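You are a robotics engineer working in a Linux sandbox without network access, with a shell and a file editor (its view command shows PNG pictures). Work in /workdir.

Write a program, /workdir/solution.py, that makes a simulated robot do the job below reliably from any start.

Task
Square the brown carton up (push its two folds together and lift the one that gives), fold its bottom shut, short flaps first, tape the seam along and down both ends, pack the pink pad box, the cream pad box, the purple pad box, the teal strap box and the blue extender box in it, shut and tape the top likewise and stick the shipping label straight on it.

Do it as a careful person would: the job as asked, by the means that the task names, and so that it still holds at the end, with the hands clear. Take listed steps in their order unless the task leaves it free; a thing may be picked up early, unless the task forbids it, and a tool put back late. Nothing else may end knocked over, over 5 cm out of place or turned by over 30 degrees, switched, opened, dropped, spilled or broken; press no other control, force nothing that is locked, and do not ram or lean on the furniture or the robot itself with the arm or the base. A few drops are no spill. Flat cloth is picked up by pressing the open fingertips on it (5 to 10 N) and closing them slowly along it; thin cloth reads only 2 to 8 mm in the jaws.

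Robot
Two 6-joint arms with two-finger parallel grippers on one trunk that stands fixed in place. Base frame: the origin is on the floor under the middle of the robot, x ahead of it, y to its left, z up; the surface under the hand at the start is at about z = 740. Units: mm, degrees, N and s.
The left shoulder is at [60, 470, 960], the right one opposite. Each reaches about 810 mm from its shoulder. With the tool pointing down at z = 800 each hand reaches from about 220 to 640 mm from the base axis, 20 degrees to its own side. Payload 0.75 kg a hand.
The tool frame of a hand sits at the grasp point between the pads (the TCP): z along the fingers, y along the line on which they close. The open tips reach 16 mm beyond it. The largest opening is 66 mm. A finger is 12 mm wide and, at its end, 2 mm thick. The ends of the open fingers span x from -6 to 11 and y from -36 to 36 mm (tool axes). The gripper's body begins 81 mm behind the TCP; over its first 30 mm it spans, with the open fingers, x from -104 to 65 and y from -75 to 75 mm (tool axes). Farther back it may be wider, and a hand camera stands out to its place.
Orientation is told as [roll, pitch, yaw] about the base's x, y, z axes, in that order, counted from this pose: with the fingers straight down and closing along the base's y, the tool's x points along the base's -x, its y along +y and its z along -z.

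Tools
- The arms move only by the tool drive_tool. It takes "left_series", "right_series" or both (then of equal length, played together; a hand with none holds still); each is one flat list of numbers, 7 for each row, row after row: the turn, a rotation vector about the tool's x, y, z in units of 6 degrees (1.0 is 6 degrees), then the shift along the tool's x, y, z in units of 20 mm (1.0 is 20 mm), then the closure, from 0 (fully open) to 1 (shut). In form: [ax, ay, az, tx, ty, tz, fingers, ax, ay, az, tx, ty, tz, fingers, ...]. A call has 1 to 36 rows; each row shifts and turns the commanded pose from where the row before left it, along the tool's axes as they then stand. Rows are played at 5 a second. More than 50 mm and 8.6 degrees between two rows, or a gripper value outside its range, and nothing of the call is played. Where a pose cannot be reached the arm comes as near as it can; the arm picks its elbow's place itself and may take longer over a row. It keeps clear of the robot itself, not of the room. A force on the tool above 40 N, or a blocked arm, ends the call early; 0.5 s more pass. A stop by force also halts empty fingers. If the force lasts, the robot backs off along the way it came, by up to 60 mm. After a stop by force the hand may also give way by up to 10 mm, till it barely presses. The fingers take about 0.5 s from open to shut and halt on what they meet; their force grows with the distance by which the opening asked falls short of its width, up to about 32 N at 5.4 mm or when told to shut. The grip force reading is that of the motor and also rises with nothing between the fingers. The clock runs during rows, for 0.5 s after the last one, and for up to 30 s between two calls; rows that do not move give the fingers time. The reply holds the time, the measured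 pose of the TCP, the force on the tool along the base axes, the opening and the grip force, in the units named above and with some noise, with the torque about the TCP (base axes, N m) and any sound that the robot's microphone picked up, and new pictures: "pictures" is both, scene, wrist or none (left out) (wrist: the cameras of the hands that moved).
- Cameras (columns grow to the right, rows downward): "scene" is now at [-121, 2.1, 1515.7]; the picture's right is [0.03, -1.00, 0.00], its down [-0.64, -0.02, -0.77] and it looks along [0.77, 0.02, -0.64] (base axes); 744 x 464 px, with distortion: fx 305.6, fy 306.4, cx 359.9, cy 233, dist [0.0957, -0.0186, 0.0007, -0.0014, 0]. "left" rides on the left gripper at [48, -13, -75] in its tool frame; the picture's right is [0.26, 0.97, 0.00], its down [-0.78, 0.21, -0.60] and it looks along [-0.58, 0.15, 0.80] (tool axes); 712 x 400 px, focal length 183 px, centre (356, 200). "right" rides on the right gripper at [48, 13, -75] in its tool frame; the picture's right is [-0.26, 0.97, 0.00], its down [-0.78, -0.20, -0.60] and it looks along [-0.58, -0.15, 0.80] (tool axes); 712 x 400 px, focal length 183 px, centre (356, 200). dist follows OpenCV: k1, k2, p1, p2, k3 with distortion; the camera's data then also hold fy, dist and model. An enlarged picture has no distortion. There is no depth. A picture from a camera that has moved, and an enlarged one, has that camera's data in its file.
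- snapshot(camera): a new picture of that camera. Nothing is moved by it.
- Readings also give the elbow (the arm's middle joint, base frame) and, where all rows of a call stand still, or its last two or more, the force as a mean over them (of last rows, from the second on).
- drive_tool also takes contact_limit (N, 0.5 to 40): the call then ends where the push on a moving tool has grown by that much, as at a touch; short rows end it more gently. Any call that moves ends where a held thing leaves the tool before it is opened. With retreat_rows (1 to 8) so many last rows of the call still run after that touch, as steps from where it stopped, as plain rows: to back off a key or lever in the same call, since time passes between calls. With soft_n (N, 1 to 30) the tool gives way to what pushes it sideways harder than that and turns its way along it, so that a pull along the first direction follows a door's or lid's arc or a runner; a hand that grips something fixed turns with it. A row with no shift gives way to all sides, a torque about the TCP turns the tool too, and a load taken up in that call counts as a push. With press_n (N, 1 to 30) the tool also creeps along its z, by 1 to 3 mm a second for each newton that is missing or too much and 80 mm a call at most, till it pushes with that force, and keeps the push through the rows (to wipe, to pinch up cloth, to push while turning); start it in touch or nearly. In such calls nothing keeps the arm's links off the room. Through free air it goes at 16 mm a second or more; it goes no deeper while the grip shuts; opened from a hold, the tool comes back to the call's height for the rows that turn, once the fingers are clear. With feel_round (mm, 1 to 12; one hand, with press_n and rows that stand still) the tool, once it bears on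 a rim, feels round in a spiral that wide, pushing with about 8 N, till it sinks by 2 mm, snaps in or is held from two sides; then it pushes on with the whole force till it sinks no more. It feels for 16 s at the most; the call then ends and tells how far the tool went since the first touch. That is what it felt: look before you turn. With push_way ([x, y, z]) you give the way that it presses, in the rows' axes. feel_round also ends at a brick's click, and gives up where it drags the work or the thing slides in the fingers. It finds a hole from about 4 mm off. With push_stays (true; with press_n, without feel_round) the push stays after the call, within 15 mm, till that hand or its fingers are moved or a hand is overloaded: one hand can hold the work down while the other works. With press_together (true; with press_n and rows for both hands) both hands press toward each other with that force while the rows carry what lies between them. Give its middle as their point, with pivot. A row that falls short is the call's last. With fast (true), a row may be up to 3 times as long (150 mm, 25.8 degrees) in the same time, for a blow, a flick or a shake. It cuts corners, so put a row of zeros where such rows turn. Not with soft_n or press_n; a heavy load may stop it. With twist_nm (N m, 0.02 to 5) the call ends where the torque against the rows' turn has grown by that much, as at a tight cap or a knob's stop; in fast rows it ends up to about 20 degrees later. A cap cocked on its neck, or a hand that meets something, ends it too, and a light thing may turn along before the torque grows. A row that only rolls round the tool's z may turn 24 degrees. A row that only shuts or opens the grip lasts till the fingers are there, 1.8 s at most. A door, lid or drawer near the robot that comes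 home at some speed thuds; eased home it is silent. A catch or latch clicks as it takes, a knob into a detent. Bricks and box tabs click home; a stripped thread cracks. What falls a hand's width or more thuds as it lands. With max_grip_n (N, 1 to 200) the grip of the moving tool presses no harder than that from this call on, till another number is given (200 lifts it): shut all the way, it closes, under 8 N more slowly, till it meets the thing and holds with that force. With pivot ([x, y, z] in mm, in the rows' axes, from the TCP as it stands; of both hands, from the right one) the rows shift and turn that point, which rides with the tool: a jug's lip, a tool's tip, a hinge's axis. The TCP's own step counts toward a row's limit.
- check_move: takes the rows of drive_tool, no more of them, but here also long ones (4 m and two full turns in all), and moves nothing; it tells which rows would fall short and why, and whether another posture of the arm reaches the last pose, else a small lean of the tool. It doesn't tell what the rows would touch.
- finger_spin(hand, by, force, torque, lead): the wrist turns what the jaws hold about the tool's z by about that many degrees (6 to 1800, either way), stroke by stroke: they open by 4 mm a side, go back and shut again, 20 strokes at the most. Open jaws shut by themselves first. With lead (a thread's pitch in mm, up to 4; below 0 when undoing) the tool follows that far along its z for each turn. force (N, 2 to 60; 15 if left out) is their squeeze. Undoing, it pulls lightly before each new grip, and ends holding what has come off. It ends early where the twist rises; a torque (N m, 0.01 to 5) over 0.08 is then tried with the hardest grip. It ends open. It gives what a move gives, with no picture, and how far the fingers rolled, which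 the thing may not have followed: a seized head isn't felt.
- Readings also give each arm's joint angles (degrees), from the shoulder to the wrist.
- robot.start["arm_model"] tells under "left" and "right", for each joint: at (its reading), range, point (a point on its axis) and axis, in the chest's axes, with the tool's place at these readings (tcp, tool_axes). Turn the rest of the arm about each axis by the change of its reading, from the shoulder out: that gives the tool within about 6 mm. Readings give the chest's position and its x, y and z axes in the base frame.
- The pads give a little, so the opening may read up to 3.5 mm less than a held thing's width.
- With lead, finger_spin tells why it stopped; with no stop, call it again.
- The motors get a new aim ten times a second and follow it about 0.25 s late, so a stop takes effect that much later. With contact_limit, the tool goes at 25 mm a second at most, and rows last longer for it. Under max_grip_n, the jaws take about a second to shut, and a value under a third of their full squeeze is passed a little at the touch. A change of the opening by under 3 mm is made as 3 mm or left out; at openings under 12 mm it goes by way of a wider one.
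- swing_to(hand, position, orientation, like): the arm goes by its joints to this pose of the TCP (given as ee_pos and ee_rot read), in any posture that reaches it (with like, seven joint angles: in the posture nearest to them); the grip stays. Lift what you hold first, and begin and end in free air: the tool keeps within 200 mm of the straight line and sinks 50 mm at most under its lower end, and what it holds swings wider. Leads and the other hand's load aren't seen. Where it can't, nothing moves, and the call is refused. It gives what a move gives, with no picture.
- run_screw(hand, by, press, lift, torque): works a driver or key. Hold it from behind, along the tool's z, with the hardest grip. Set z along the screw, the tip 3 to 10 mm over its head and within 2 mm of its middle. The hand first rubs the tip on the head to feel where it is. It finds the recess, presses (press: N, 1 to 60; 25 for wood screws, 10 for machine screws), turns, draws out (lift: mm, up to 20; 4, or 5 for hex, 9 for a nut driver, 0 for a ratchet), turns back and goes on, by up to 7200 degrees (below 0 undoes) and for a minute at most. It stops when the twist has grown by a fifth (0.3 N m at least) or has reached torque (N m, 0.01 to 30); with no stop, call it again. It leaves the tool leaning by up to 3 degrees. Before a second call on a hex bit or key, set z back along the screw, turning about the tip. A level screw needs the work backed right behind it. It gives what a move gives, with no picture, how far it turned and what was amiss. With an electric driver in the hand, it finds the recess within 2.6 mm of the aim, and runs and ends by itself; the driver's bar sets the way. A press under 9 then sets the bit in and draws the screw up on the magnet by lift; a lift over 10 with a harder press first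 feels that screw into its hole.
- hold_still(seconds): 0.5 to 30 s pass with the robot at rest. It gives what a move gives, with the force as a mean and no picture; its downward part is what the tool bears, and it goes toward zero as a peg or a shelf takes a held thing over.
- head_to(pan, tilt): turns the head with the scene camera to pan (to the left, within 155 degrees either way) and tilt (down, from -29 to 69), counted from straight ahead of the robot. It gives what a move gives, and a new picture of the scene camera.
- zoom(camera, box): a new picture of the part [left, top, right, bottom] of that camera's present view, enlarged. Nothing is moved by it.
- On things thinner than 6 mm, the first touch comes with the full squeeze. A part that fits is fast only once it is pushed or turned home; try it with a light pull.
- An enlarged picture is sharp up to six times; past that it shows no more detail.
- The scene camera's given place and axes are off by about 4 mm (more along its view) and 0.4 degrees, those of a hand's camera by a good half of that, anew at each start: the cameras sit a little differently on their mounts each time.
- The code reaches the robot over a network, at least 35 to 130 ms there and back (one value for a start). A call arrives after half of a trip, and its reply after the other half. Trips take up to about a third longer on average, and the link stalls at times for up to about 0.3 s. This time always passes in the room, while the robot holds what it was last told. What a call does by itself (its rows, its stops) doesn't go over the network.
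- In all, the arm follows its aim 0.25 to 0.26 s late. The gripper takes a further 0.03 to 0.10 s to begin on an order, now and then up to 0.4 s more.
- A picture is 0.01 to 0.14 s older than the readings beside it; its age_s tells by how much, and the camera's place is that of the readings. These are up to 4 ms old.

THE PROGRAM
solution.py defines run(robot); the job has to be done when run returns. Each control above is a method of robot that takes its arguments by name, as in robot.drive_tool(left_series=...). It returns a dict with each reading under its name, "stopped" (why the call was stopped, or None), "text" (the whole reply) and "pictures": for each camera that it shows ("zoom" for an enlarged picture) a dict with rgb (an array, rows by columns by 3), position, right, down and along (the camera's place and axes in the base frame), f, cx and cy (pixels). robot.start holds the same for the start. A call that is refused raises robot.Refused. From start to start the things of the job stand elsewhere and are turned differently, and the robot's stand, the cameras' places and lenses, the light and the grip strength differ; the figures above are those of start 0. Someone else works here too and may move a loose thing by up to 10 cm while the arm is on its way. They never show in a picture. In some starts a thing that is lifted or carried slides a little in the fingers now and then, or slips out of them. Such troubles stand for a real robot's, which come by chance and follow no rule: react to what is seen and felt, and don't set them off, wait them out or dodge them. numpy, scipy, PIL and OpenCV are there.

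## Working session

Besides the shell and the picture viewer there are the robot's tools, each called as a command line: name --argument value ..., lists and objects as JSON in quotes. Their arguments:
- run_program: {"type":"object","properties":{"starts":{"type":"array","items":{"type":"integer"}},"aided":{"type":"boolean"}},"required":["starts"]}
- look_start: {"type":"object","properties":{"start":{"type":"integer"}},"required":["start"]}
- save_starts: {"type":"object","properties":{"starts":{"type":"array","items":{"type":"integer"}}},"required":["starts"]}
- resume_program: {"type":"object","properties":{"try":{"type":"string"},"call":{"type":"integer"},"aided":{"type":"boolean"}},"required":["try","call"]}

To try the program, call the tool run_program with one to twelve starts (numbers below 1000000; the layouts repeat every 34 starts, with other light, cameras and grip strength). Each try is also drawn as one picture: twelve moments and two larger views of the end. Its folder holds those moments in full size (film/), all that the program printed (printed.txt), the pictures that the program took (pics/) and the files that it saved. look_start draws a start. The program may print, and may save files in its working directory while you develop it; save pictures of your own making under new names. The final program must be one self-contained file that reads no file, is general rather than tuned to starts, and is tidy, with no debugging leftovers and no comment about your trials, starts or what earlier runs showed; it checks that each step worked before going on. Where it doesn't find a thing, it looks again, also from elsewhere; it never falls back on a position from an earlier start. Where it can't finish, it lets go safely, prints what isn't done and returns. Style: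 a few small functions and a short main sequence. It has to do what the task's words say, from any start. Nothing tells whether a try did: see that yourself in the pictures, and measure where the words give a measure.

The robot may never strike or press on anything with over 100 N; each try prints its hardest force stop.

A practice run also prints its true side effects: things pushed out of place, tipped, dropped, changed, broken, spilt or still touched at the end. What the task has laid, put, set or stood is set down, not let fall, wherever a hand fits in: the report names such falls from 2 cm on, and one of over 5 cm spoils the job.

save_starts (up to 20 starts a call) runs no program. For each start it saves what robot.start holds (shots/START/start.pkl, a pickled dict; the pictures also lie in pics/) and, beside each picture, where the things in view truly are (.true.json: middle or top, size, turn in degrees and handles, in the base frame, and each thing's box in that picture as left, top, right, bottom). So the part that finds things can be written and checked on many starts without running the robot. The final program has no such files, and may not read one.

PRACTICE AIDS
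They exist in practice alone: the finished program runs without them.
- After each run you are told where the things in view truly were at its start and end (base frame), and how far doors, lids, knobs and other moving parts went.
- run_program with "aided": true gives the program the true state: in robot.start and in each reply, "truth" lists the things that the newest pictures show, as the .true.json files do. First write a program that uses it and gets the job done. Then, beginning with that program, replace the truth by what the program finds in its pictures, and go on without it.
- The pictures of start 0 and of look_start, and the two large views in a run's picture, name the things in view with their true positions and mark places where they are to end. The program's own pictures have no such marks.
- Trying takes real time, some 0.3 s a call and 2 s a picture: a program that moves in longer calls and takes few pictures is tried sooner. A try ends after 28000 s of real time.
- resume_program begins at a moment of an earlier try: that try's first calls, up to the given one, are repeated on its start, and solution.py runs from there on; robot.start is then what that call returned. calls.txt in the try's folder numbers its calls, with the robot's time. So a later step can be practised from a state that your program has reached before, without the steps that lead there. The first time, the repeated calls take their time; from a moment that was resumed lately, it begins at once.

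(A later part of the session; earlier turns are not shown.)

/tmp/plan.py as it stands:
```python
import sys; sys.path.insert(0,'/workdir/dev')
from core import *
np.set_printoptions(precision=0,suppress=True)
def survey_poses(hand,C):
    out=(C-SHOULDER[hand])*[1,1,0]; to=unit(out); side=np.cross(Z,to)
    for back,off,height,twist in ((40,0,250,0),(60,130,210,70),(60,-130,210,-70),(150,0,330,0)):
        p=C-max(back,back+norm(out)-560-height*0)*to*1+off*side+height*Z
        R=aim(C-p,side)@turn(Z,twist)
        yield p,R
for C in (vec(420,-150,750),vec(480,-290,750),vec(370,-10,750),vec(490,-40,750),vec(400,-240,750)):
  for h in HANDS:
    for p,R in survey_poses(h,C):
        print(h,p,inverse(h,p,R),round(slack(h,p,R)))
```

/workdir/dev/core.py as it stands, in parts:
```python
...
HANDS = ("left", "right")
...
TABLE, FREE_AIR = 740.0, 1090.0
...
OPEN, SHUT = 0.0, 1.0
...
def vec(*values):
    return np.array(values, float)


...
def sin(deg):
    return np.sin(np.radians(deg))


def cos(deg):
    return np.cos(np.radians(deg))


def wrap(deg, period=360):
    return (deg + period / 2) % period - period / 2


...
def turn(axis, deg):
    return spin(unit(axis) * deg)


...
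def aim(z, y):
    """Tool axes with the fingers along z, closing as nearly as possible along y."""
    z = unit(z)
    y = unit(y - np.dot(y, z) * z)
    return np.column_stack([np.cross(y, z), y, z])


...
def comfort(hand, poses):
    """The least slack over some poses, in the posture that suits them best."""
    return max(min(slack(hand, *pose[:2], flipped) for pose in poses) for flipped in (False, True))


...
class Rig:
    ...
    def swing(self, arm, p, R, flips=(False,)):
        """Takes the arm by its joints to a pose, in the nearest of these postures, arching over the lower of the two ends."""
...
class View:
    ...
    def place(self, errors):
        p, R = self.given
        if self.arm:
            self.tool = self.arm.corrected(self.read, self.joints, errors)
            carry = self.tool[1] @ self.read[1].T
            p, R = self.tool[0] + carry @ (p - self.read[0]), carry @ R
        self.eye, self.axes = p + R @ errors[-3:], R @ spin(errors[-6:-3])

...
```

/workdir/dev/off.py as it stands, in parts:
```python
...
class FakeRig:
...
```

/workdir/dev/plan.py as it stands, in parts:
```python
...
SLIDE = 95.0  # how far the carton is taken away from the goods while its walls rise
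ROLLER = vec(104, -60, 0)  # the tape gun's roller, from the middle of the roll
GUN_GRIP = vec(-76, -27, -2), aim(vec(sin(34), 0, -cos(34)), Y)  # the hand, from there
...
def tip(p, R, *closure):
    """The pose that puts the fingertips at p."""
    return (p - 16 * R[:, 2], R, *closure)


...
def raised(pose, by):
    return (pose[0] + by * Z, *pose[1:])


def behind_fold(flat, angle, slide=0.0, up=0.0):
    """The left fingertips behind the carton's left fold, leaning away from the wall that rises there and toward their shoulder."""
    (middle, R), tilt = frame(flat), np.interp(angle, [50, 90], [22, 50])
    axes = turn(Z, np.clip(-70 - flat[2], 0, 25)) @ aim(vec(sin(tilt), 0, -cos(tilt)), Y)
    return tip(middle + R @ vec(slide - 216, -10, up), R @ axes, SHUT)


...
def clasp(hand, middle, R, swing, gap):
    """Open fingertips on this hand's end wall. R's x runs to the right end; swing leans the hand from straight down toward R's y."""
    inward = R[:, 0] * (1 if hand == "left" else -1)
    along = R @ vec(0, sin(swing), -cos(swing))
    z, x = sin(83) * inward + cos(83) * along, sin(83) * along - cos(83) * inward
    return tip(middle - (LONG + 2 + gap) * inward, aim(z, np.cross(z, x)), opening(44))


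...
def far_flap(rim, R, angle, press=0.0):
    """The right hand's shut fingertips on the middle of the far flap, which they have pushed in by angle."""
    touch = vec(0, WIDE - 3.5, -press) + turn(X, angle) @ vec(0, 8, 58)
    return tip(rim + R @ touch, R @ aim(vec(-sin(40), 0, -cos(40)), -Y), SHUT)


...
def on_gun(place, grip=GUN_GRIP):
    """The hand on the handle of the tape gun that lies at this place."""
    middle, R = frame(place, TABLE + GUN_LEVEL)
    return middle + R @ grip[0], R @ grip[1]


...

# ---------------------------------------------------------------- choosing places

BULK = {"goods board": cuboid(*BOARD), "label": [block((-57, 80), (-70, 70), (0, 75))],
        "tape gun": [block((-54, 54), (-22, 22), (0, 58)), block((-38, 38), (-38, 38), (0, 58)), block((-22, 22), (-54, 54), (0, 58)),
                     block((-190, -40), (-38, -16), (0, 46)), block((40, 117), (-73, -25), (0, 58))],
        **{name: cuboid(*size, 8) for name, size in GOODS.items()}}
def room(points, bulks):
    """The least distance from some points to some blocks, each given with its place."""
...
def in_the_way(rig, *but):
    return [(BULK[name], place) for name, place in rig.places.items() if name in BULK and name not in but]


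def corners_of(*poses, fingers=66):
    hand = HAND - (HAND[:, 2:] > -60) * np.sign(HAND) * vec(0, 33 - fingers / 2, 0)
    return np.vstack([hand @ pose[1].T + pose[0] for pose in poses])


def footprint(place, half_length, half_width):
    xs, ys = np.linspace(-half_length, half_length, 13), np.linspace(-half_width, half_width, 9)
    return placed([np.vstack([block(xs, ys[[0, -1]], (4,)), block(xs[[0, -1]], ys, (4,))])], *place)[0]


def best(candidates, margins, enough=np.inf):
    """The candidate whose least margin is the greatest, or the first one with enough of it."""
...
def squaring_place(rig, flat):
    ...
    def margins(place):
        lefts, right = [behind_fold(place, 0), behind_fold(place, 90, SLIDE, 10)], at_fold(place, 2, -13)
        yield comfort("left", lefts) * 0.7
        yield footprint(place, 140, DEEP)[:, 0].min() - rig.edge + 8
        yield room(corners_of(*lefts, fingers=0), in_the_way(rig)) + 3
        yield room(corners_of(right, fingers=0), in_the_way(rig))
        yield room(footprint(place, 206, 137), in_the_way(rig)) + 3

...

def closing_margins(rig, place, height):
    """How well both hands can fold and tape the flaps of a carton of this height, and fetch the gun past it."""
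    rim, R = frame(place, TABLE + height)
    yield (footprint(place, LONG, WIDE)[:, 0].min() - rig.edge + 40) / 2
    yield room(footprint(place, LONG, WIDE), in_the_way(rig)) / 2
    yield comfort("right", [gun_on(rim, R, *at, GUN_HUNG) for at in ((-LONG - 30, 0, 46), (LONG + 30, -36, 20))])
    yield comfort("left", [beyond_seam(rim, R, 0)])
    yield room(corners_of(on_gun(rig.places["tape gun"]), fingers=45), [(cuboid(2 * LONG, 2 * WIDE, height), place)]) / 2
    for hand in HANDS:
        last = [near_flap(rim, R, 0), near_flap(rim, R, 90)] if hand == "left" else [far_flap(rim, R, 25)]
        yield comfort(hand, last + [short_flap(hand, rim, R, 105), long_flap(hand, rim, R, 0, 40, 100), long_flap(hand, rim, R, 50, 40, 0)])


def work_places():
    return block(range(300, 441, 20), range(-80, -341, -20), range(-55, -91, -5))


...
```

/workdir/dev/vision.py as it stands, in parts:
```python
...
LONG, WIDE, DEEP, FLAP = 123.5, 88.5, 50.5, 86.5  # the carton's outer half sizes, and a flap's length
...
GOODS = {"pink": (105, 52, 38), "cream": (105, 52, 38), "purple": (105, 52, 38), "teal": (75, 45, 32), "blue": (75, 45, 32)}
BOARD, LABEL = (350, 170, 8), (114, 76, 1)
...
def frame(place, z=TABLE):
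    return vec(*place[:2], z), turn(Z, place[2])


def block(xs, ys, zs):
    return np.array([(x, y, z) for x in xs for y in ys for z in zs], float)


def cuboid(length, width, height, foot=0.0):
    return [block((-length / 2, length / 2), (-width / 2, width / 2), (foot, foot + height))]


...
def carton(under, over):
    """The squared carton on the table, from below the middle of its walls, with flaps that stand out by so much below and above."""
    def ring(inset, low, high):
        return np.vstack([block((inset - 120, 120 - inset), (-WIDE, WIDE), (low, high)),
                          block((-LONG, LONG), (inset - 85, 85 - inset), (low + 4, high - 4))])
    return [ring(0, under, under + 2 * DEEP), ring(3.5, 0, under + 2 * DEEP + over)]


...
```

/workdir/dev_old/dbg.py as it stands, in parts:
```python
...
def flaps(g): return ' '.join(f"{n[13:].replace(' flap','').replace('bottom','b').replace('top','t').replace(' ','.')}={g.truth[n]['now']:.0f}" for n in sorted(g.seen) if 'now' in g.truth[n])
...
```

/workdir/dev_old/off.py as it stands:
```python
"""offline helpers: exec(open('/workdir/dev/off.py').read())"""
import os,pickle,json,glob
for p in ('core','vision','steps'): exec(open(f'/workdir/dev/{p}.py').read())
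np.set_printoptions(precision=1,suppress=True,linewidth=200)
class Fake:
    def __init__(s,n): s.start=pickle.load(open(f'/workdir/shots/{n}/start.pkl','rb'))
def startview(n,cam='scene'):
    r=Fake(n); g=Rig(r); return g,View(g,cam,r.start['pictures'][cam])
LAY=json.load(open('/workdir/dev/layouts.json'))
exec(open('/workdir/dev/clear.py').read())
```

View /workdir/view/a.png

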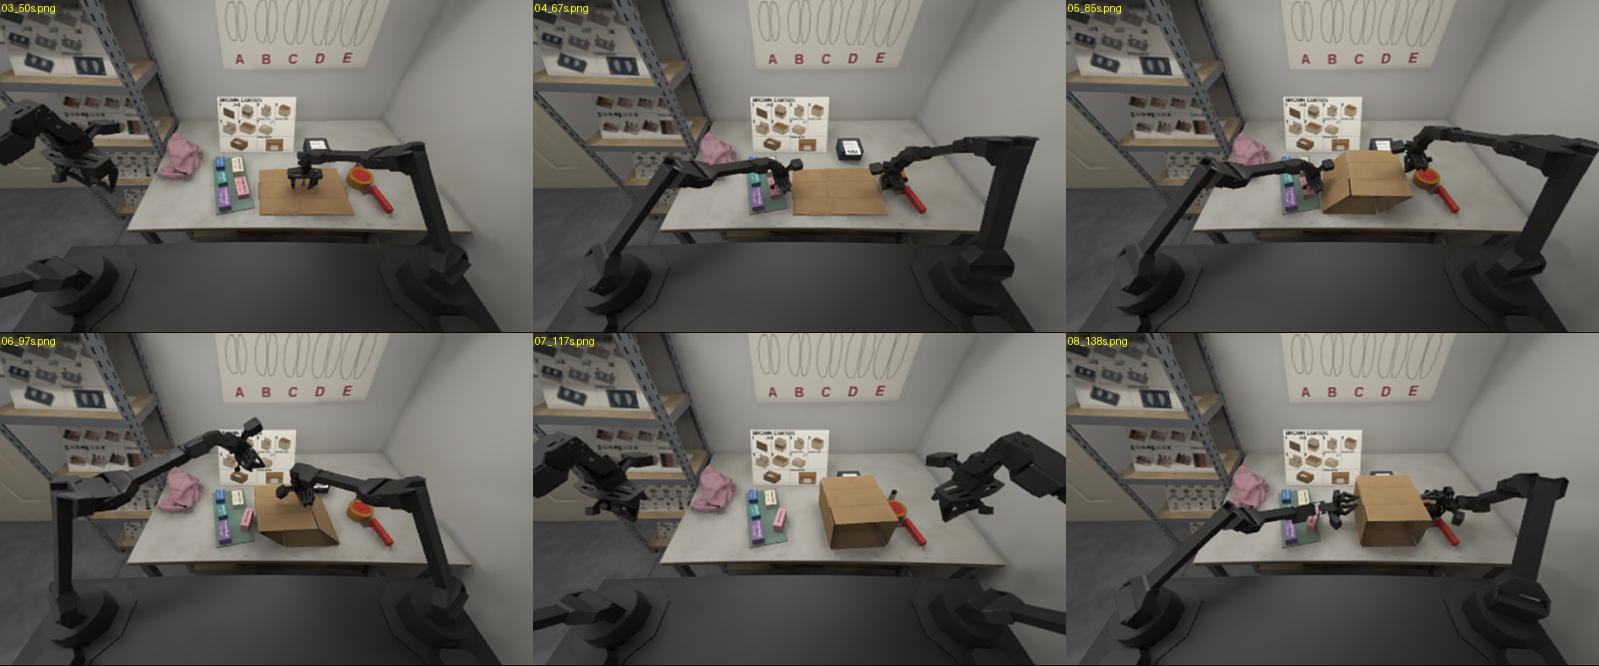

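```bash
cd /workdir
python3 - <<'E'
p='dev/plan.py'; s=open(p).read()
s=s.replace("np.interp(angle, [50, 90], [22, 50])","np.interp(angle, [64, 90], [22, 50])")
s=s.replace('''    return tip(rim + R @ touch, R @ aim(vec(-sin(40), 0, -cos(40)), -Y), SHUT)''','''    share = np.interp(angle, [40, 90], [0, 1])
    return tip(rim + R @ touch, R @ turn(X, -10 * share) @ turn(Y, 40 - 12 * share) @ aim(-Z, -Y), SHUT)''')
s=s.replace('''

# ---------------------------------------------------------------- choosing places
''','''

def on_box(name, place, foot, lean=20, tilt=0):
    """Fingertips on the long sides of a box that stands so high off the table. They point along its heading by lean."""
    top, R = frame(place, TABLE + foot + GOODS[name][2])
    return tip(top + R @ vec(8, 0, -16), R @ turn(X, tilt) @ aim(vec(sin(lean), 0, -cos(lean)), Y))


def in_slot(name, carton_place, slot):
    """The right hand with a box just over its place in the carton, leaning so as to keep clear of the flaps."""
    along, foot = SLOTS[slot]
    return on_box(name, carton_place + turn(Z, carton_place[2]) @ vec(along, 14, 90), foot + 5, 20, -along / 5)


# ---------------------------------------------------------------- choosing places
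''')
s=s.replace('''ROLLER = vec(''','''SLOTS = (62, 7), (0, 4), (-62, 7), (31, 45), (-31, 45)  # for the boxes: along the carton, and above the table
ROLLER = vec(''')
s=s.replace("lefts, right = [behind_fold(place, 0), behind_fold(place, 90, SLIDE, 10)]","lefts, right = [behind_fold(place, 0), behind_fold(place, 76, SLIDE, 10), behind_fold(place, 90, SLIDE, 10)]")
s=s.replace("[far_flap(rim, R, 25)]","[far_flap(rim, R, 25), far_flap(rim, R, 90)]")
i=s.index("def work_places"); 
s=s[:i]+'''def clasp_margins(rig, place, *holds):
    """How well both hands get at the end walls, for each hold: its place from the middle of the carton's footprint, and its swing."""
    middle, R = frame(place)
    for hand in HANDS:
        poses = [clasp(hand, middle + R @ vec(0, across, height), R, swing, gap) for across, height, swing in holds for gap in (0, 25)]
        yield comfort(hand, poses)
        yield room(corners_of(*poses), in_the_way(rig))


def work_place(margins):
    """The best place for closing the carton, allowing for the way it creeps while its flaps are folded."""
    return best(block(range(300, 441, 20), range(-80, -281, -20), range(-55, -91, -5)), margins) + vec(8, 0, 3)


def bottom_up_place(rig):
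    def margins(place):
        yield from closing_margins(rig, place, 2 * DEEP + FLAP)
        yield from clasp_margins(rig, place, (55, DEEP + FLAP, 0), (-50, DEEP + FLAP + 15, 90))

    return work_place(margins)


def upright_place(rig, gun_home):
    def margins(place):
        yield from closing_margins(rig, place, 2 * DEEP + 3.5)
        yield from clasp_margins(rig, place, (15, WIDE + 50, 0), (-33, WIDE + 55, 90), (55, DEEP + 36, 0))
        yield from gun_margins(place, 2 * DEEP + 7, gun_home)
        yield comfort("right", [raised(in_slot("pink", place, slot), up) for slot in (0, 2) for up in (0, 215)])

    return work_place(margins)


def relay_place(rig, name):
    """Where the left hand can set a box down for the right one: on the table or well on the board."""
    others = in_the_way(rig, name, "goods board") + [(carton(3.5, FLAP), rig.places["carton"])]

    def margins(place):
        rim, foot = footprint(place, *np.divide(GOODS[name][:2], 2)), foot_at(rig, place)
        yield place[0] - rig.edge - 25
        yield room(footprint(place, GOODS[name][0] / 2, 40) + 20 * Z, others)
        yield room(rim, [(BULK["goods board"], rig.places["goods board"])]) + 8 if foot == 0 else board_margin(rig, place) - 25
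        poses = [raised(on_box(name, place, foot), up) for up in (0, 70)]
        yield room(corners_of(*poses), others)
        yield from (comfort(hand, poses) for hand in HANDS)

    return best(block(range(260, 521, 15), range(-120, 121, 15), range(-60, 61, 20)), margins)


def board_margin(rig, place):
    """How far a place lies inside the goods board."""
    middle, R = frame(rig.places["goods board"])
    return (np.divide(BOARD[:2], 2) - np.abs((frame(place)[0] - middle) @ R)[:2]).min()


def foot_at(rig, place):
    return BOARD[2] * (board_margin(rig, place) > 0)
'''
s=s.replace('''    yield room(corners_of(on_gun(rig.places["tape gun"]), fingers=45), [(cuboid(2 * LONG, 2 * WIDE, height), place)]) / 2
''','''    yield from gun_margins(place, height, rig.places["tape gun"])
''')
s=s.replace('''def closing_margins(''','''def gun_margins(place, height, gun):
    """How far the carton is from the tape gun, and from the hand that takes it."""
    yield room(footprint(place, LONG, WIDE), [(BULK["tape gun"], gun)]) / 2
    yield room(corners_of(on_gun(gun), fingers=45), [(cuboid(2 * LONG, 2 * WIDE, height), place)]) / 2


def closing_margins(''')
open(p,'w').write(s)
E
cat > /tmp/a.py <<'E'
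exec(open('/workdir/dev/off.py').read())
import time
B=[]
note=lambda s: B.append(s.split('(')[2].split(')')[0][:4])
for n in range(34):
    g=FakeRig(n); t=time.time(); B.clear(); p=bottom_up_place(g); home=g.places['tape gun']; g.places['tape gun']=vec(480,min(home[1],-560),5)
    u=upright_place(g,home); g.places['carton']=u; r=relay_place(g,'pink')
    direct=[int(max(comfort('right',[raised(on_box(k,vec(*g.places[k][:2],wrap(g.places[k][2],180)),8),up) for up in (0,70)]) for f in (0,))) for k in GOODS]
    left=[int(comfort('left',[raised(on_box(k,vec(*g.places[k][:2],wrap(g.places[k][2],180)),8),up) for up in (0,70)])) for k in GOODS]
    print(n,p.astype(int),u.astype(int),r.astype(int),B,direct,left,f'{time.time()-t:.1f}')
E
python3 /tmp/a.py
```

```text
0 [ 348 -200  -67] [ 388 -180  -67] [290  45  40] ['12.2', '11.6', '24.9'] [-8, -8, -8, -8, -8] [25, 9, 22, 23, 13] 4.3
1 [ 348 -140  -57] [ 368 -160  -62] [275  60  40] ['8.30', '9.55', '23.3'] [-8, -8, -8, -8, -8] [20, 7, 29, 20, 13] 4.8
2 [ 348 -200  -67] [ 328 -220  -77] [275 -15 -20] ['14.0', '6.71', '21.0'] [-8, -8, -8, -8, 6] [30, 24, 13, 28, 33] 3.5
3 [ 408 -200  -67] [ 408 -200  -67] [335  30  20] ['7.62', '8.15', '21.8'] [-8, -8, -8, -8, -8] [25, 21, 6, 27, 27] 2.3
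4 [ 348 -220  -72] [ 388 -180  -67] [290  30  20] ['13.2', '11.6', '24.8'] [-8, -8, -8, -8, -8] [31, 17, 18, 27, 17] 2.5
5 [ 348 -220  -72] [ 388 -200  -67] [290   0   0] ['13.2', '11.3', '26.2'] [-8, -8, -8, -8, -8] [34, 19, 22, 28, 21] 2.5
6 [ 348 -220  -72] [ 388 -180  -67] [290  45  40] ['13.2', '11.6', '24.9'] [-8, -8, -8, -8, -8] [23, 13, 27, 26, 20] 2.7
7 [ 348 -220  -72] [ 368 -180  -62] [275  15 -20] ['13.2', '10.6', '20.0'] [-8, -8, -8, -8, 7] [26, 36, 1, 18, 26] 2.4
8 [ 388 -200  -67] [ 388 -180  -67] [320  60  60] ['10.1', '11.6', '21.5'] [-8, -8, -8, -8, -8] [28, 11, 16, 24, 12] 2.6
9 [ 408 -200  -67] [ 408 -180  -67] [335  30  20] ['7.62', '8.56', '20.0'] [-8, -8, -8, -8, -8] [27, 12, 19, 26, 16] 2.4
10 [ 408 -200  -67] [ 408 -220  -67] [350   0   0] ['7.62', '3.79', '22.2'] [-8, -8, -8, -8, -8] [21, 26, -8, 20, 33] 2.8
11 [ 408 -200  -67] [ 408 -180  -67] [335  30  20] ['7.62', '8.56', '21.8'] [-8, -8, -8, -8, -8] [27, 12, 19, 26, 16] 3.5
12 [ 348 -220  -72] [ 388 -200  -67] [290   0   0] ['13.2', '11.3', '26.2'] [-8, -8, -8, -8, -8] [30, 30, 13, 25, 33] 2.5
13 [ 348 -220  -72] [ 388 -180  -67] [290  45  40] ['13.2', '11.6', '24.9'] [-8, -8, -8, -8, -8] [26, 16, 23, 29, 23] 2.8
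14 [ 348 -200  -67] [ 388 -180  -67] [290  45  40] ['12.2', '11.6', '24.9'] [-8, -8, -8, -8, -8] [22, 9, 27, 22, 16] 3.0
15 [ 348 -220  -72] [ 368 -220  -57] [290 -15   0] ['13.2', '6.15', '18.7'] [7, -8, -8, -8, -8] [31, 15, 27, 32, 20] 2.7
16 [ 348 -140  -57] [ 348 -160  -62] [275  75  40] ['8.91', '11.5', '20.7'] [-8, -8, -8, -8, -8] [13, 22, 3, 10, 22] 3.0
17 [ 348 -200  -67] [ 388 -180  -67] [290  45  40] ['12.2', '11.6', '24.9'] [-8, -8, -8, -8, -8] [26, 22, 27, 34, 30] 2.8
18 [ 348 -220  -72] [ 368 -180  -67] [290  30  20] ['13.2', '11.5', '24.8'] [-8, -8, -8, -8, -8] [27, 23, 16, 23, 22] 2.7
19 [ 408 -200  -67] [ 408 -180  -67] [335  30  20] ['7.62', '8.56', '21.8'] [-8, -8, -8, -8, -8] [23, 30, 13, 19, 28] 3.3
20 [ 348 -220  -72] [ 388 -180  -67] [290  30  20] ['13.2', '11.6', '24.8'] [-8, -8, -8, -8, -8] [30, 21, 19, 32, 28] 2.8
21 [ 348 -220  -72] [ 348 -200  -62] [335  30   0] ['13.2', '7.60', '13.7'] [13, -8, -8, -8, -8] [25, -8, 29, 25, 6] 2.2
22 [ 348 -220  -72] [ 388 -180  -67] [290  45  40] ['13.2', '11.6', '24.9'] [-8, -8, -8, -8, -8] [26, 14, 23, 28, 21] 2.6
23 [ 408 -200  -67] [ 408 -180  -67] [335  30  20] ['7.62', '8.56', '21.8'] [-8, -8, -8, -8, -8] [18, 22, -8, 22, 27] 2.2
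24 [ 348 -180  -62] [ 368 -160  -62] [290  75  60] ['7.77', '10.6', '21.2'] [-8, -8, -8, -8, -8] [12, 23, 1, 12, 25] 3.1
25 [ 368 -180  -62] [ 368 -180  -67] [290  30  20] ['9.16', '11.5', '24.8'] [-8, -8, -8, -8, -8] [26, 14, 23, 28, 21] 2.6
26 [ 348 -220  -72] [ 388 -180  -67] [290  30  20] ['13.2', '11.6', '24.8'] [-8, -8, -8, -8, -8] [30, 19, 17, 32, 26] 2.5
27 [ 408 -200  -67] [ 388 -240  -62] [335 -15 -20] ['7.62', '3.79', '21.8'] [-8, -8, -8, -8, -8] [19, 26, -8, 20, 33] 2.1
28 [ 348 -140  -57] [ 348 -140  -62] [275  90  40] ['8.30', '9.50', '17.8'] [-8, -8, -8, -8, -8] [19, 5, 29, 18, 10] 3.1
29 [ 348 -220  -72] [ 388 -180  -67] [290  45  40] ['13.2', '11.6', '24.9'] [-8, -8, -8, -8, -8] [27, 16, 21, 30, 24] 2.7
30 [ 348 -200  -67] [ 388 -180  -67] [275  30  20] ['14.0', '11.6', '25.0'] [-8, -8, -8, -8, -8] [26, 15, 23, 29, 22] 3.0
31 [ 368 -140  -57] [ 368 -140  -62] [290  75  20] ['5.92', '9.34', '16.6'] [-8, -8, -8, -8, -8] [26, 14, 23, 28, 21] 2.8
32 [ 368 -200  -67] [ 368 -220  -62] [290 -15 -20] ['12.2', '8.71', '24.8'] [-8, -8, -8, -8, 2] [28, 24, 9, 26, 32] 2.5
33 [ 408 -200  -67] [ 408 -180  -67] [320   0 -20] ['7.62', '8.56', '10.0'] [-8, -8, -8, -8, -8] [20, -8, 35, 24, 8] 2.1
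```

```bash
cd /workdir && ls . dev && wc -l dev/*.py && cat dev/core.py
```

```text
.:
dev
dev_old
pics
runs
shots
solution.py
start0
view

dev:
build.py
clear.py
core.py
dbg.py
guns.json
lay2.json
layouts.json
lg.sh
mont.py
off.py
old
plan.py
see.sh
steps.py
tl.sh
vision.py
x1.py
x2.py
   11 dev/build.py
   33 dev/clear.py
  380 dev/core.py
   76 dev/dbg.py
   12 dev/mont.py
   24 dev/off.py
  251 dev/plan.py
  258 dev/steps.py
  314 dev/vision.py
    9 dev/x1.py
   22 dev/x2.py
 1390 total
"""Erect a carton, tape its bottom, pack it, tape its top and label it.

Lengths are in mm, angles in degrees. A pose is (position, rotation matrix) in the base frame.
"""
import cv2
import numpy as np
from scipy.spatial.transform import Rotation

HANDS = ("left", "right")
X, Y, Z = np.eye(3)
TABLE, FREE_AIR = 740.0, 1090.0
DOWN = np.diag([-1.0, 1.0, -1.0])
SHOULDER = {"left": np.array([60.0, 470.0, 960.0]), "right": np.array([60.0, -470.0, 960.0])}
MIRROR = {"left": np.array([-1, 1, 1, -1, 1, -1]), "right": np.ones(6)}
JOINT_RANGE = np.array([[-175, -104, 2, -175, -105, -175], [175, 70, 178, 175, 126, 175]])
OPEN, SHUT = 0.0, 1.0


class Failed(Exception):
    """A step of the job could not be done."""


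# ---------------------------------------------------------------- geometry

def vec(*values):
    return np.array(values, float)


def norm(v):
    return float(np.linalg.norm(v))


def unit(v):
    return np.asarray(v, float) / norm(v)


def sin(deg):
    return np.sin(np.radians(deg))


def cos(deg):
    return np.cos(np.radians(deg))


def wrap(deg, period=360):
    return (deg + period / 2) % period - period / 2


def heading(v):
    return float(np.degrees(np.arctan2(v[1], v[0])))


def spin(rotvec):
    return cv2.Rodrigues(np.radians(np.asarray(rotvec, float)))[0]


def turn(axis, deg):
    return spin(unit(axis) * deg)


def rotvec(R):
    return Rotation.from_matrix(R).as_rotvec(degrees=True)


def aim(z, y):
    """Tool axes with the fingers along z, closing as nearly as possible along y."""
    z = unit(z)
    y = unit(y - np.dot(y, z) * z)
    return np.column_stack([np.cross(y, z), y, z])


def between(a, b, share):
    return a[0] + (b[0] - a[0]) * share, a[1] @ spin(rotvec(a[1].T @ b[1]) * share)


def forward(hand, q):
    R = turn(Z, q[0]) @ turn(Y, q[1])
    elbow = SHOULDER[hand] + R @ vec(60, 0, 300)
    R = R @ turn(Y, q[2])
    wrist = elbow + 300 * R[:, 2]
    R = R @ turn(Z, q[3]) @ turn(Y, q[4]) @ turn(Z, q[5])
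    return wrist + 200 * R[:, 2], R


def inverse(hand, p, R, flipped=False):
    """Joint angles for a pose; out of reach, those of the stretched arm."""
    w = p - 200 * R[:, 2] - SHOULDER[hand]
    upper, fore = np.hypot(60, 300), 300.0
    d = min(norm(w), upper + fore - 0.01)
    lean = np.degrees(np.arctan2(np.hypot(w[0], w[1]), w[2]))
    shoulder = lean - np.degrees(np.arccos((upper**2 + d**2 - fore**2) / (2 * upper * d)) + np.arctan2(60, 300))
    forearm = lean + np.degrees(np.arccos((fore**2 + d**2 - upper**2) / (2 * fore * d)))
    M = (turn(Z, heading(w)) @ turn(Y, forearm)).T @ R
    roll, pitch, twist = heading(M[:, 2]), np.degrees(np.arccos(np.clip(M[2, 2], -1, 1))), heading([-M[2, 0], M[2, 1]])
    if flipped:
        roll, pitch, twist = wrap(roll + 180), -pitch, wrap(twist + 180)
    return vec(heading(w), shoulder, forearm - shoulder, roll, pitch, twist)


def slack(hand, p, R, flipped=False):
    """Degrees left to the nearest joint limit, to the stretched elbow or to the straight wrist."""
    q = inverse(hand, p, R, flipped)
    return min((q - JOINT_RANGE[0]).min(), (JOINT_RANGE[1] - q).min(), q[2] - 20, abs(q[4]) - 5)


def ease(hand, way, flipped):
    """The least slack along straight lines through some poses."""
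    poses = [between(a, b, k / 6) for a, b in zip(way, way[1:]) for k in range(6)] + [way[-1][:2]]
    jump = np.abs(np.diff([inverse(hand, *pose, flipped) for pose in poses], axis=0)).max(initial=0)
    return min(slack(hand, *pose, flipped) for pose in poses) - max(0, jump - 60)


def comfort(hand, poses):
    """The least slack over some poses, in the posture that suits them best."""
    return max(min(slack(hand, *pose[:2], flipped) for pose in poses) for flipped in (False, True))


def rising(hand, pose, flipped):
    """Poses from this one up into the free air: straight up if the arm can do that, else with the wrist held still."""
    path = [(pose[0] + up * Z, pose[1]) for up in np.arange(0, max(1, FREE_AIR + 35 - pose[0][2]), 35)]
    if ease(hand, [path[0], path[-1]], flipped) > 8:
        return path
    q, path = inverse(hand, *pose[:2], flipped), path[:1]
    while path[-1][0][2] < FREE_AIR and len(path) < 16:
        p = path[-1][0]
        slopes = np.column_stack([forward(hand, q + d)[0] - p for d in np.eye(6)[:3]])
        out = (p - SHOULDER[hand]) * vec(1, 1, 0)
        drift = np.clip(35 - norm(out) / 10, -16, 16) * np.interp(p[2], [900, 1100], [0.25, 1])
        step = np.linalg.solve(slopes, 32 * Z + drift * unit(out))
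        q[:3] += step / max(1, np.abs(step).max() / 7)
        path.append(forward(hand, q))
    return path


# ---------------------------------------------------------------- the robot

class Arm:
    """One arm: its calibration, its last reading and the pose that it is told to hold."""

    def __init__(self, hand):
        self.hand = hand
        self.errors = np.zeros(15)  # joint zeros, place of the base, turn and shift of the camera
        self.closure, self.sense = OPEN, np.zeros(6)

    def update(self, reply):
        get = lambda name: np.array(reply[f"{self.hand}_{name}"], float)
        self.read = get("ee_pos"), Rotation.from_euler("xyz", get("ee_rot"), degrees=True).as_matrix() @ DOWN
        self.joints = np.delete(get("joint angles"), 2) * MIRROR[self.hand]
        self.force, self.width = get("force"), float(get("gripper_width"))
        self.flipped = self.joints[4] < 0

    def corrected(self, read, joints, errors):
        (p0, R0), (p1, R1) = forward(self.hand, joints), forward(self.hand, joints + errors[:6])
        return read[0] + p1 - p0 + errors[6:9], R1 @ R0.T @ read[1]

    @property
    def pose(self):
        return self.corrected(self.read, self.joints, self.errors)

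    def rest(self):
        """Takes the measured pose as the commanded one, as the robot does after a stop."""
        self.told, self.goal, self.aimed, self.trim = self.read, self.pose, self.joints, np.zeros(6)

    @property
    def miss(self):
        """The shift and the turn that would take the tool to its goal."""
        return np.r_[self.goal[0] - self.pose[0], rotvec(self.goal[1] @ self.pose[1].T)]

    def order(self, p, R, flipped):
        """What to ask for, against zero errors, sag and friction, so that the tool truly gets to (p, R)."""
        q = inverse(self.hand, p + self.trim[:3] - self.errors[6:9], spin(self.trim[3:]) @ R, flipped) - self.errors[:6]
        self.sense = np.clip(self.sense + (q - self.aimed) / 0.15, -1, 1)
        self.goal, self.aimed = (p, R), q
        height = lambda q: (lambda p, R: p[2] - 100 * R[2, 2])(*forward(self.hand, q))
        lever = np.array([height(q) - height(q + d) for d in np.eye(6)]) / np.radians(1000)
        sag = vec(0, 3, 0, 3.3, 3.3, 0) * lever + vec(0, -0.2, 0.5, 0, 0, 0)
        friction = vec(0.2, 0.35 + 1.25 * abs(lever[1]), 0.45, 0.18, 0.2, 0.2)
        return forward(self.hand, q - sag + friction * self.sense)


class Rig:
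    """Moves the arms to true poses in the base frame and takes calibrated pictures."""

    def __init__(self, robot):
        self.robot = robot
        self.arms = {hand: Arm(hand) for hand in HANDS}
        self.left, self.right = self.arms.values()
        self.scene_errors = np.zeros(6)
        self.scene, self.white, self.places, self.edge = None, {}, {}, None
        for arm in self.arms.values():
            arm.update(robot.start)
            arm.rest()

    def call(self, name, **args):
        try:
            reply = getattr(self.robot, name)(**args)
        except self.robot.Refused as refusal:
            raise Failed(str(refusal)) from None
        if "left_ee_pos" in reply:
            for arm in self.arms.values():
                arm.update(reply)
        return reply

    def drive(self, arms, name, **args):
        """Makes a call that moves these arms, and fails if they did not get through it."""
        try:
            reply = self.call(name, **args)
            if reply["stopped"] or "out of reach" in reply["text"]:
                raise Failed(f"a move was cut short: {reply['stopped'] or 'out of reach'}")
        except Failed:
            for arm in arms:
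                arm.rest()
            raise
        return reply["text"]

    def swing(self, arm, p, R, flips=(False,)):
        """Takes the arm by its joints to a pose, in the nearest of these postures, arching over the lower of the two ends."""
        start = arm.joints
        end = min((inverse(arm.hand, p, R, flipped) for flipped in flips), key=lambda q: norm(q - start))
        legs = int(np.abs(end - start).max() // 65) + 1
        floor = min(arm.pose[0][2], p[2])
        arm.trim = np.zeros(6)
        for leg in range(1, legs + 1):
            q = start + (end - start) * leg / legs
            while leg < legs and forward(arm.hand, q)[0][2] < floor and q[1] > JOINT_RANGE[0, 1] + 10:
                q[1] -= 3
            arm.told = arm.order(*forward(arm.hand, q), q[4] < 0)
            like = np.insert(q * MIRROR[arm.hand], 2, 0)
            angles = Rotation.from_matrix(arm.told[1] @ DOWN).as_euler("xyz", degrees=True)
            self.drive([arm], "swing_to", hand=arm.hand, position=arm.told[0].tolist(), orientation=angles.tolist(), like=like.tolist())

    def play(self, paths, **options):
        """Plays one pose a row for each arm in paths. Returns what the robot told."""
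        count, text = max(map(len, paths.values())), ""
        for first in range(0, count, 36):
            series = {}
            for arm, path in paths.items():
                rows = series[f"{arm.hand}_series"] = []
                for i in range(first, min(count, first + 36)):
                    p, R, *closure = path[min(i, len(path) - 1)]
                    arm.closure = closure[0] if closure else arm.closure
                    p, R = arm.order(p, R, arm.flipped)
                    shift, twist = arm.told[1].T @ (p - arm.told[0]), rotvec(arm.told[1].T @ R)
                    shift, twist = shift / max(1, norm(shift) / 49.5), twist / max(1, norm(twist) / 8.5)
                    arm.told = arm.told[0] + arm.told[1] @ shift, arm.told[1] @ spin(twist)
                    rows += [*(twist / 6).tolist(), *(shift / 20).tolist(), float(arm.closure)]
            text += self.drive(paths, "drive_tool", **series, **options)
        return text

    def move(self, ways, step=40, **options):
        """Takes each arm along straight lines through its list of poses, all in time with each other."""
        paths = {arm: [arm.goal] for arm in ways}
        for leg in range(max(map(len, ways.values()))):
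            ends = {arm: way[min(leg, len(way) - 1)] for arm, way in ways.items()}
            starts = {arm: path[-1] for arm, path in paths.items()}
            rows = max(max(norm(ends[a][0] - starts[a][0]) / step, norm(rotvec(starts[a][1].T @ ends[a][1])) / 7.5) for a in ways)
            rows = max(1, int(np.ceil(rows)))
            for arm, end in ends.items():
                paths[arm] += [(*between(starts[arm], end, (i + 1) / rows), *end[2:]) for i in range(rows)]
        return self.play({arm: path[1:] for arm, path in paths.items()}, **options)

    def go(self, arm, *way, **options):
        return self.move({arm: way}, **options)

    def shift(self, arm, by, **options):
        return self.go(arm, (arm.goal[0] + by, arm.goal[1]), **options)

    def leave(self, *arms):
        """Lifts the arms into the free air."""
        paths = {arm: rising(arm.hand, arm.goal, arm.flipped)[1:] for arm in arms if arm.goal[0][2] < FREE_AIR}
        if paths:
            self.play(paths)

    def enter(self, ways):
        """Brings each arm from above to the first of its poses, in the posture that suits them all."""
        self.leave(*ways)
        paths = {}
        for arm, way in ways.items():
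            flipped = ease(arm.hand, way, True) > ease(arm.hand, way, False)
            paths[arm] = [(*pose, *way[0][2:]) for pose in rising(arm.hand, way[0], flipped)[::-1]]
            self.swing(arm, *paths[arm][0][:2], [flipped])
        return self.play(paths)

    def settle(self, *arms, within=1.5, tries=3):
        """Trims the command till the soft joints have truly brought each tool to its goal."""
        for _ in range(tries):
            off = [arm for arm in arms if norm(arm.miss) > within]
            if not off:
                break
            for arm in off:
                arm.trim = np.clip(arm.trim + 0.8 * arm.miss, -15, 15)
            self.play({arm: [arm.goal] * 2 for arm in off})

    def grip(self, arm, closure, **options):
        self.play({arm: [(*arm.goal, closure)] * 3}, **options)
        return arm.width

    def look_ahead(self):
        self.scene = View(self, "scene", self.call("head_to", pan=0, tilt=45)["pictures"]["scene"])

    def snap(self, camera):
        return View(self, camera, self.call("snapshot", camera=camera)["pictures"][camera])

    def zoom(self, points, view=None, margin=0.12):
        """An enlarged picture of the part of a camera's view that holds these points."""
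        view = view or self.scene
        pixels, size = view.project(points), np.array(view.rgb.shape[1::-1])
        middle, span = (pixels.max(0) + pixels.min(0)) / 2, np.ptp(pixels, axis=0)
        half = size / 2 * np.clip((span / size).max() * (1 + 2 * margin), 1 / 6, 0.9)
        middle = np.clip(middle, half, size - half)
        box = [int(round(c)) for c in (*(middle - half), *(middle + half))]
        return View(self, view.camera, self.call("zoom", camera=view.camera, box=box)["pictures"]["zoom"])


# ---------------------------------------------------------------- pictures

class View:
    """A picture, with its colours balanced and its camera put where it truly is."""

    def __init__(self, rig, camera, picture):
        self.camera, self.rgb = camera, picture["rgb"]
        self.focal = vec(picture["f"], picture.get("fy", picture["f"]))
        self.centre = vec(picture["cx"], picture["cy"]) - 0.5
        self.dist = np.array(picture.get("dist", np.zeros(5)), float)
        axes = np.column_stack([picture["right"], picture["down"], picture["along"]])
        self.given = np.array(picture["position"], float), Rotation.from_matrix(axes).as_matrix()
        self.arm = rig.arms.get(camera)
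        if self.arm:
            self.read, self.joints = self.arm.read, self.arm.joints
        self.place(self.arm.errors if self.arm else rig.scene_errors)
        if camera not in rig.white:
            rig.white[camera] = white_of(self.rgb)
        self.colour = cv2.GaussianBlur(self.rgb.astype(np.float32), (0, 0), 0.8) / rig.white[camera]

    def place(self, errors):
        p, R = self.given
        if self.arm:
            self.tool = self.arm.corrected(self.read, self.joints, errors)
            carry = self.tool[1] @ self.read[1].T
            p, R = self.tool[0] + carry @ (p - self.read[0]), carry @ R
        self.eye, self.axes = p + R @ errors[-3:], R @ spin(errors[-6:-3])

    def project(self, points):
        local = (np.reshape(points, (-1, 3)) - self.eye) @ self.axes
        xy = local[:, :2] / np.maximum(local[:, 2:], 1.0)
        r2 = np.minimum((xy**2).sum(1, keepdims=True), 3.0)
        return self.centre + self.focal * xy * (1 + self.dist[0] * r2 + self.dist[1] * r2**2)

    def onto(self, pixels, z):
        """The points at height z that these pixels show."""
        xy = seen = (np.reshape(pixels, (-1, 2)) - self.centre) / self.focal
        for _ in range(6):
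            r2 = (xy**2).sum(1, keepdims=True)
            xy = seen / (1 + self.dist[0] * r2 + self.dist[1] * r2**2)
        rays = np.c_[xy, np.ones(len(xy))] @ self.axes.T
        return self.eye + rays * (z - self.eye[2]) / np.minimum(rays[:, 2:], -1e-3)

    def sample(self, image, pixels):
        """Values of an image at these pixels; not a number outside it."""
        maps = np.reshape(pixels, (-1, np.shape(pixels)[-2], 2)).astype(np.float32)
        values = cv2.remap(image, maps[..., 0], maps[..., 1], cv2.INTER_LINEAR, borderValue=(np.nan,) * 3)
        return values.reshape(np.shape(pixels)[:-1] + image.shape[2:])


def white_of(rgb):
    """The camera's colour cast, from the grey room that fills most of a wide picture."""
    pixels = cv2.blur(rgb.astype(np.float32), (5, 5)).reshape(-1, 3) + 1
    pixels = pixels[(pixels.mean(1) > np.percentile(pixels.mean(1), 50)) & (pixels.max(1) < 250)]
    tint = np.log(pixels / pixels[:, 1:2])
    grey = np.median(tint, axis=0)
    for reach in (0.2, 0.1, 0.05):
        near = np.abs(tint - grey).max(1) < reach
        grey = np.median(tint[near], axis=0) if near.any() else grey
    return (np.exp(grey) * np.median(pixels[near, 1] if near.any() else pixels[:, 1])).astype(np.float32)


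def tints(colour):
    """Brightness, red against blue, and green against both."""
    r, g, b = np.moveaxis(np.log(np.maximum(colour, 0) + 0.02), -1, 0)
    return colour.max(-1), r - b, g - (r + b) / 2
```

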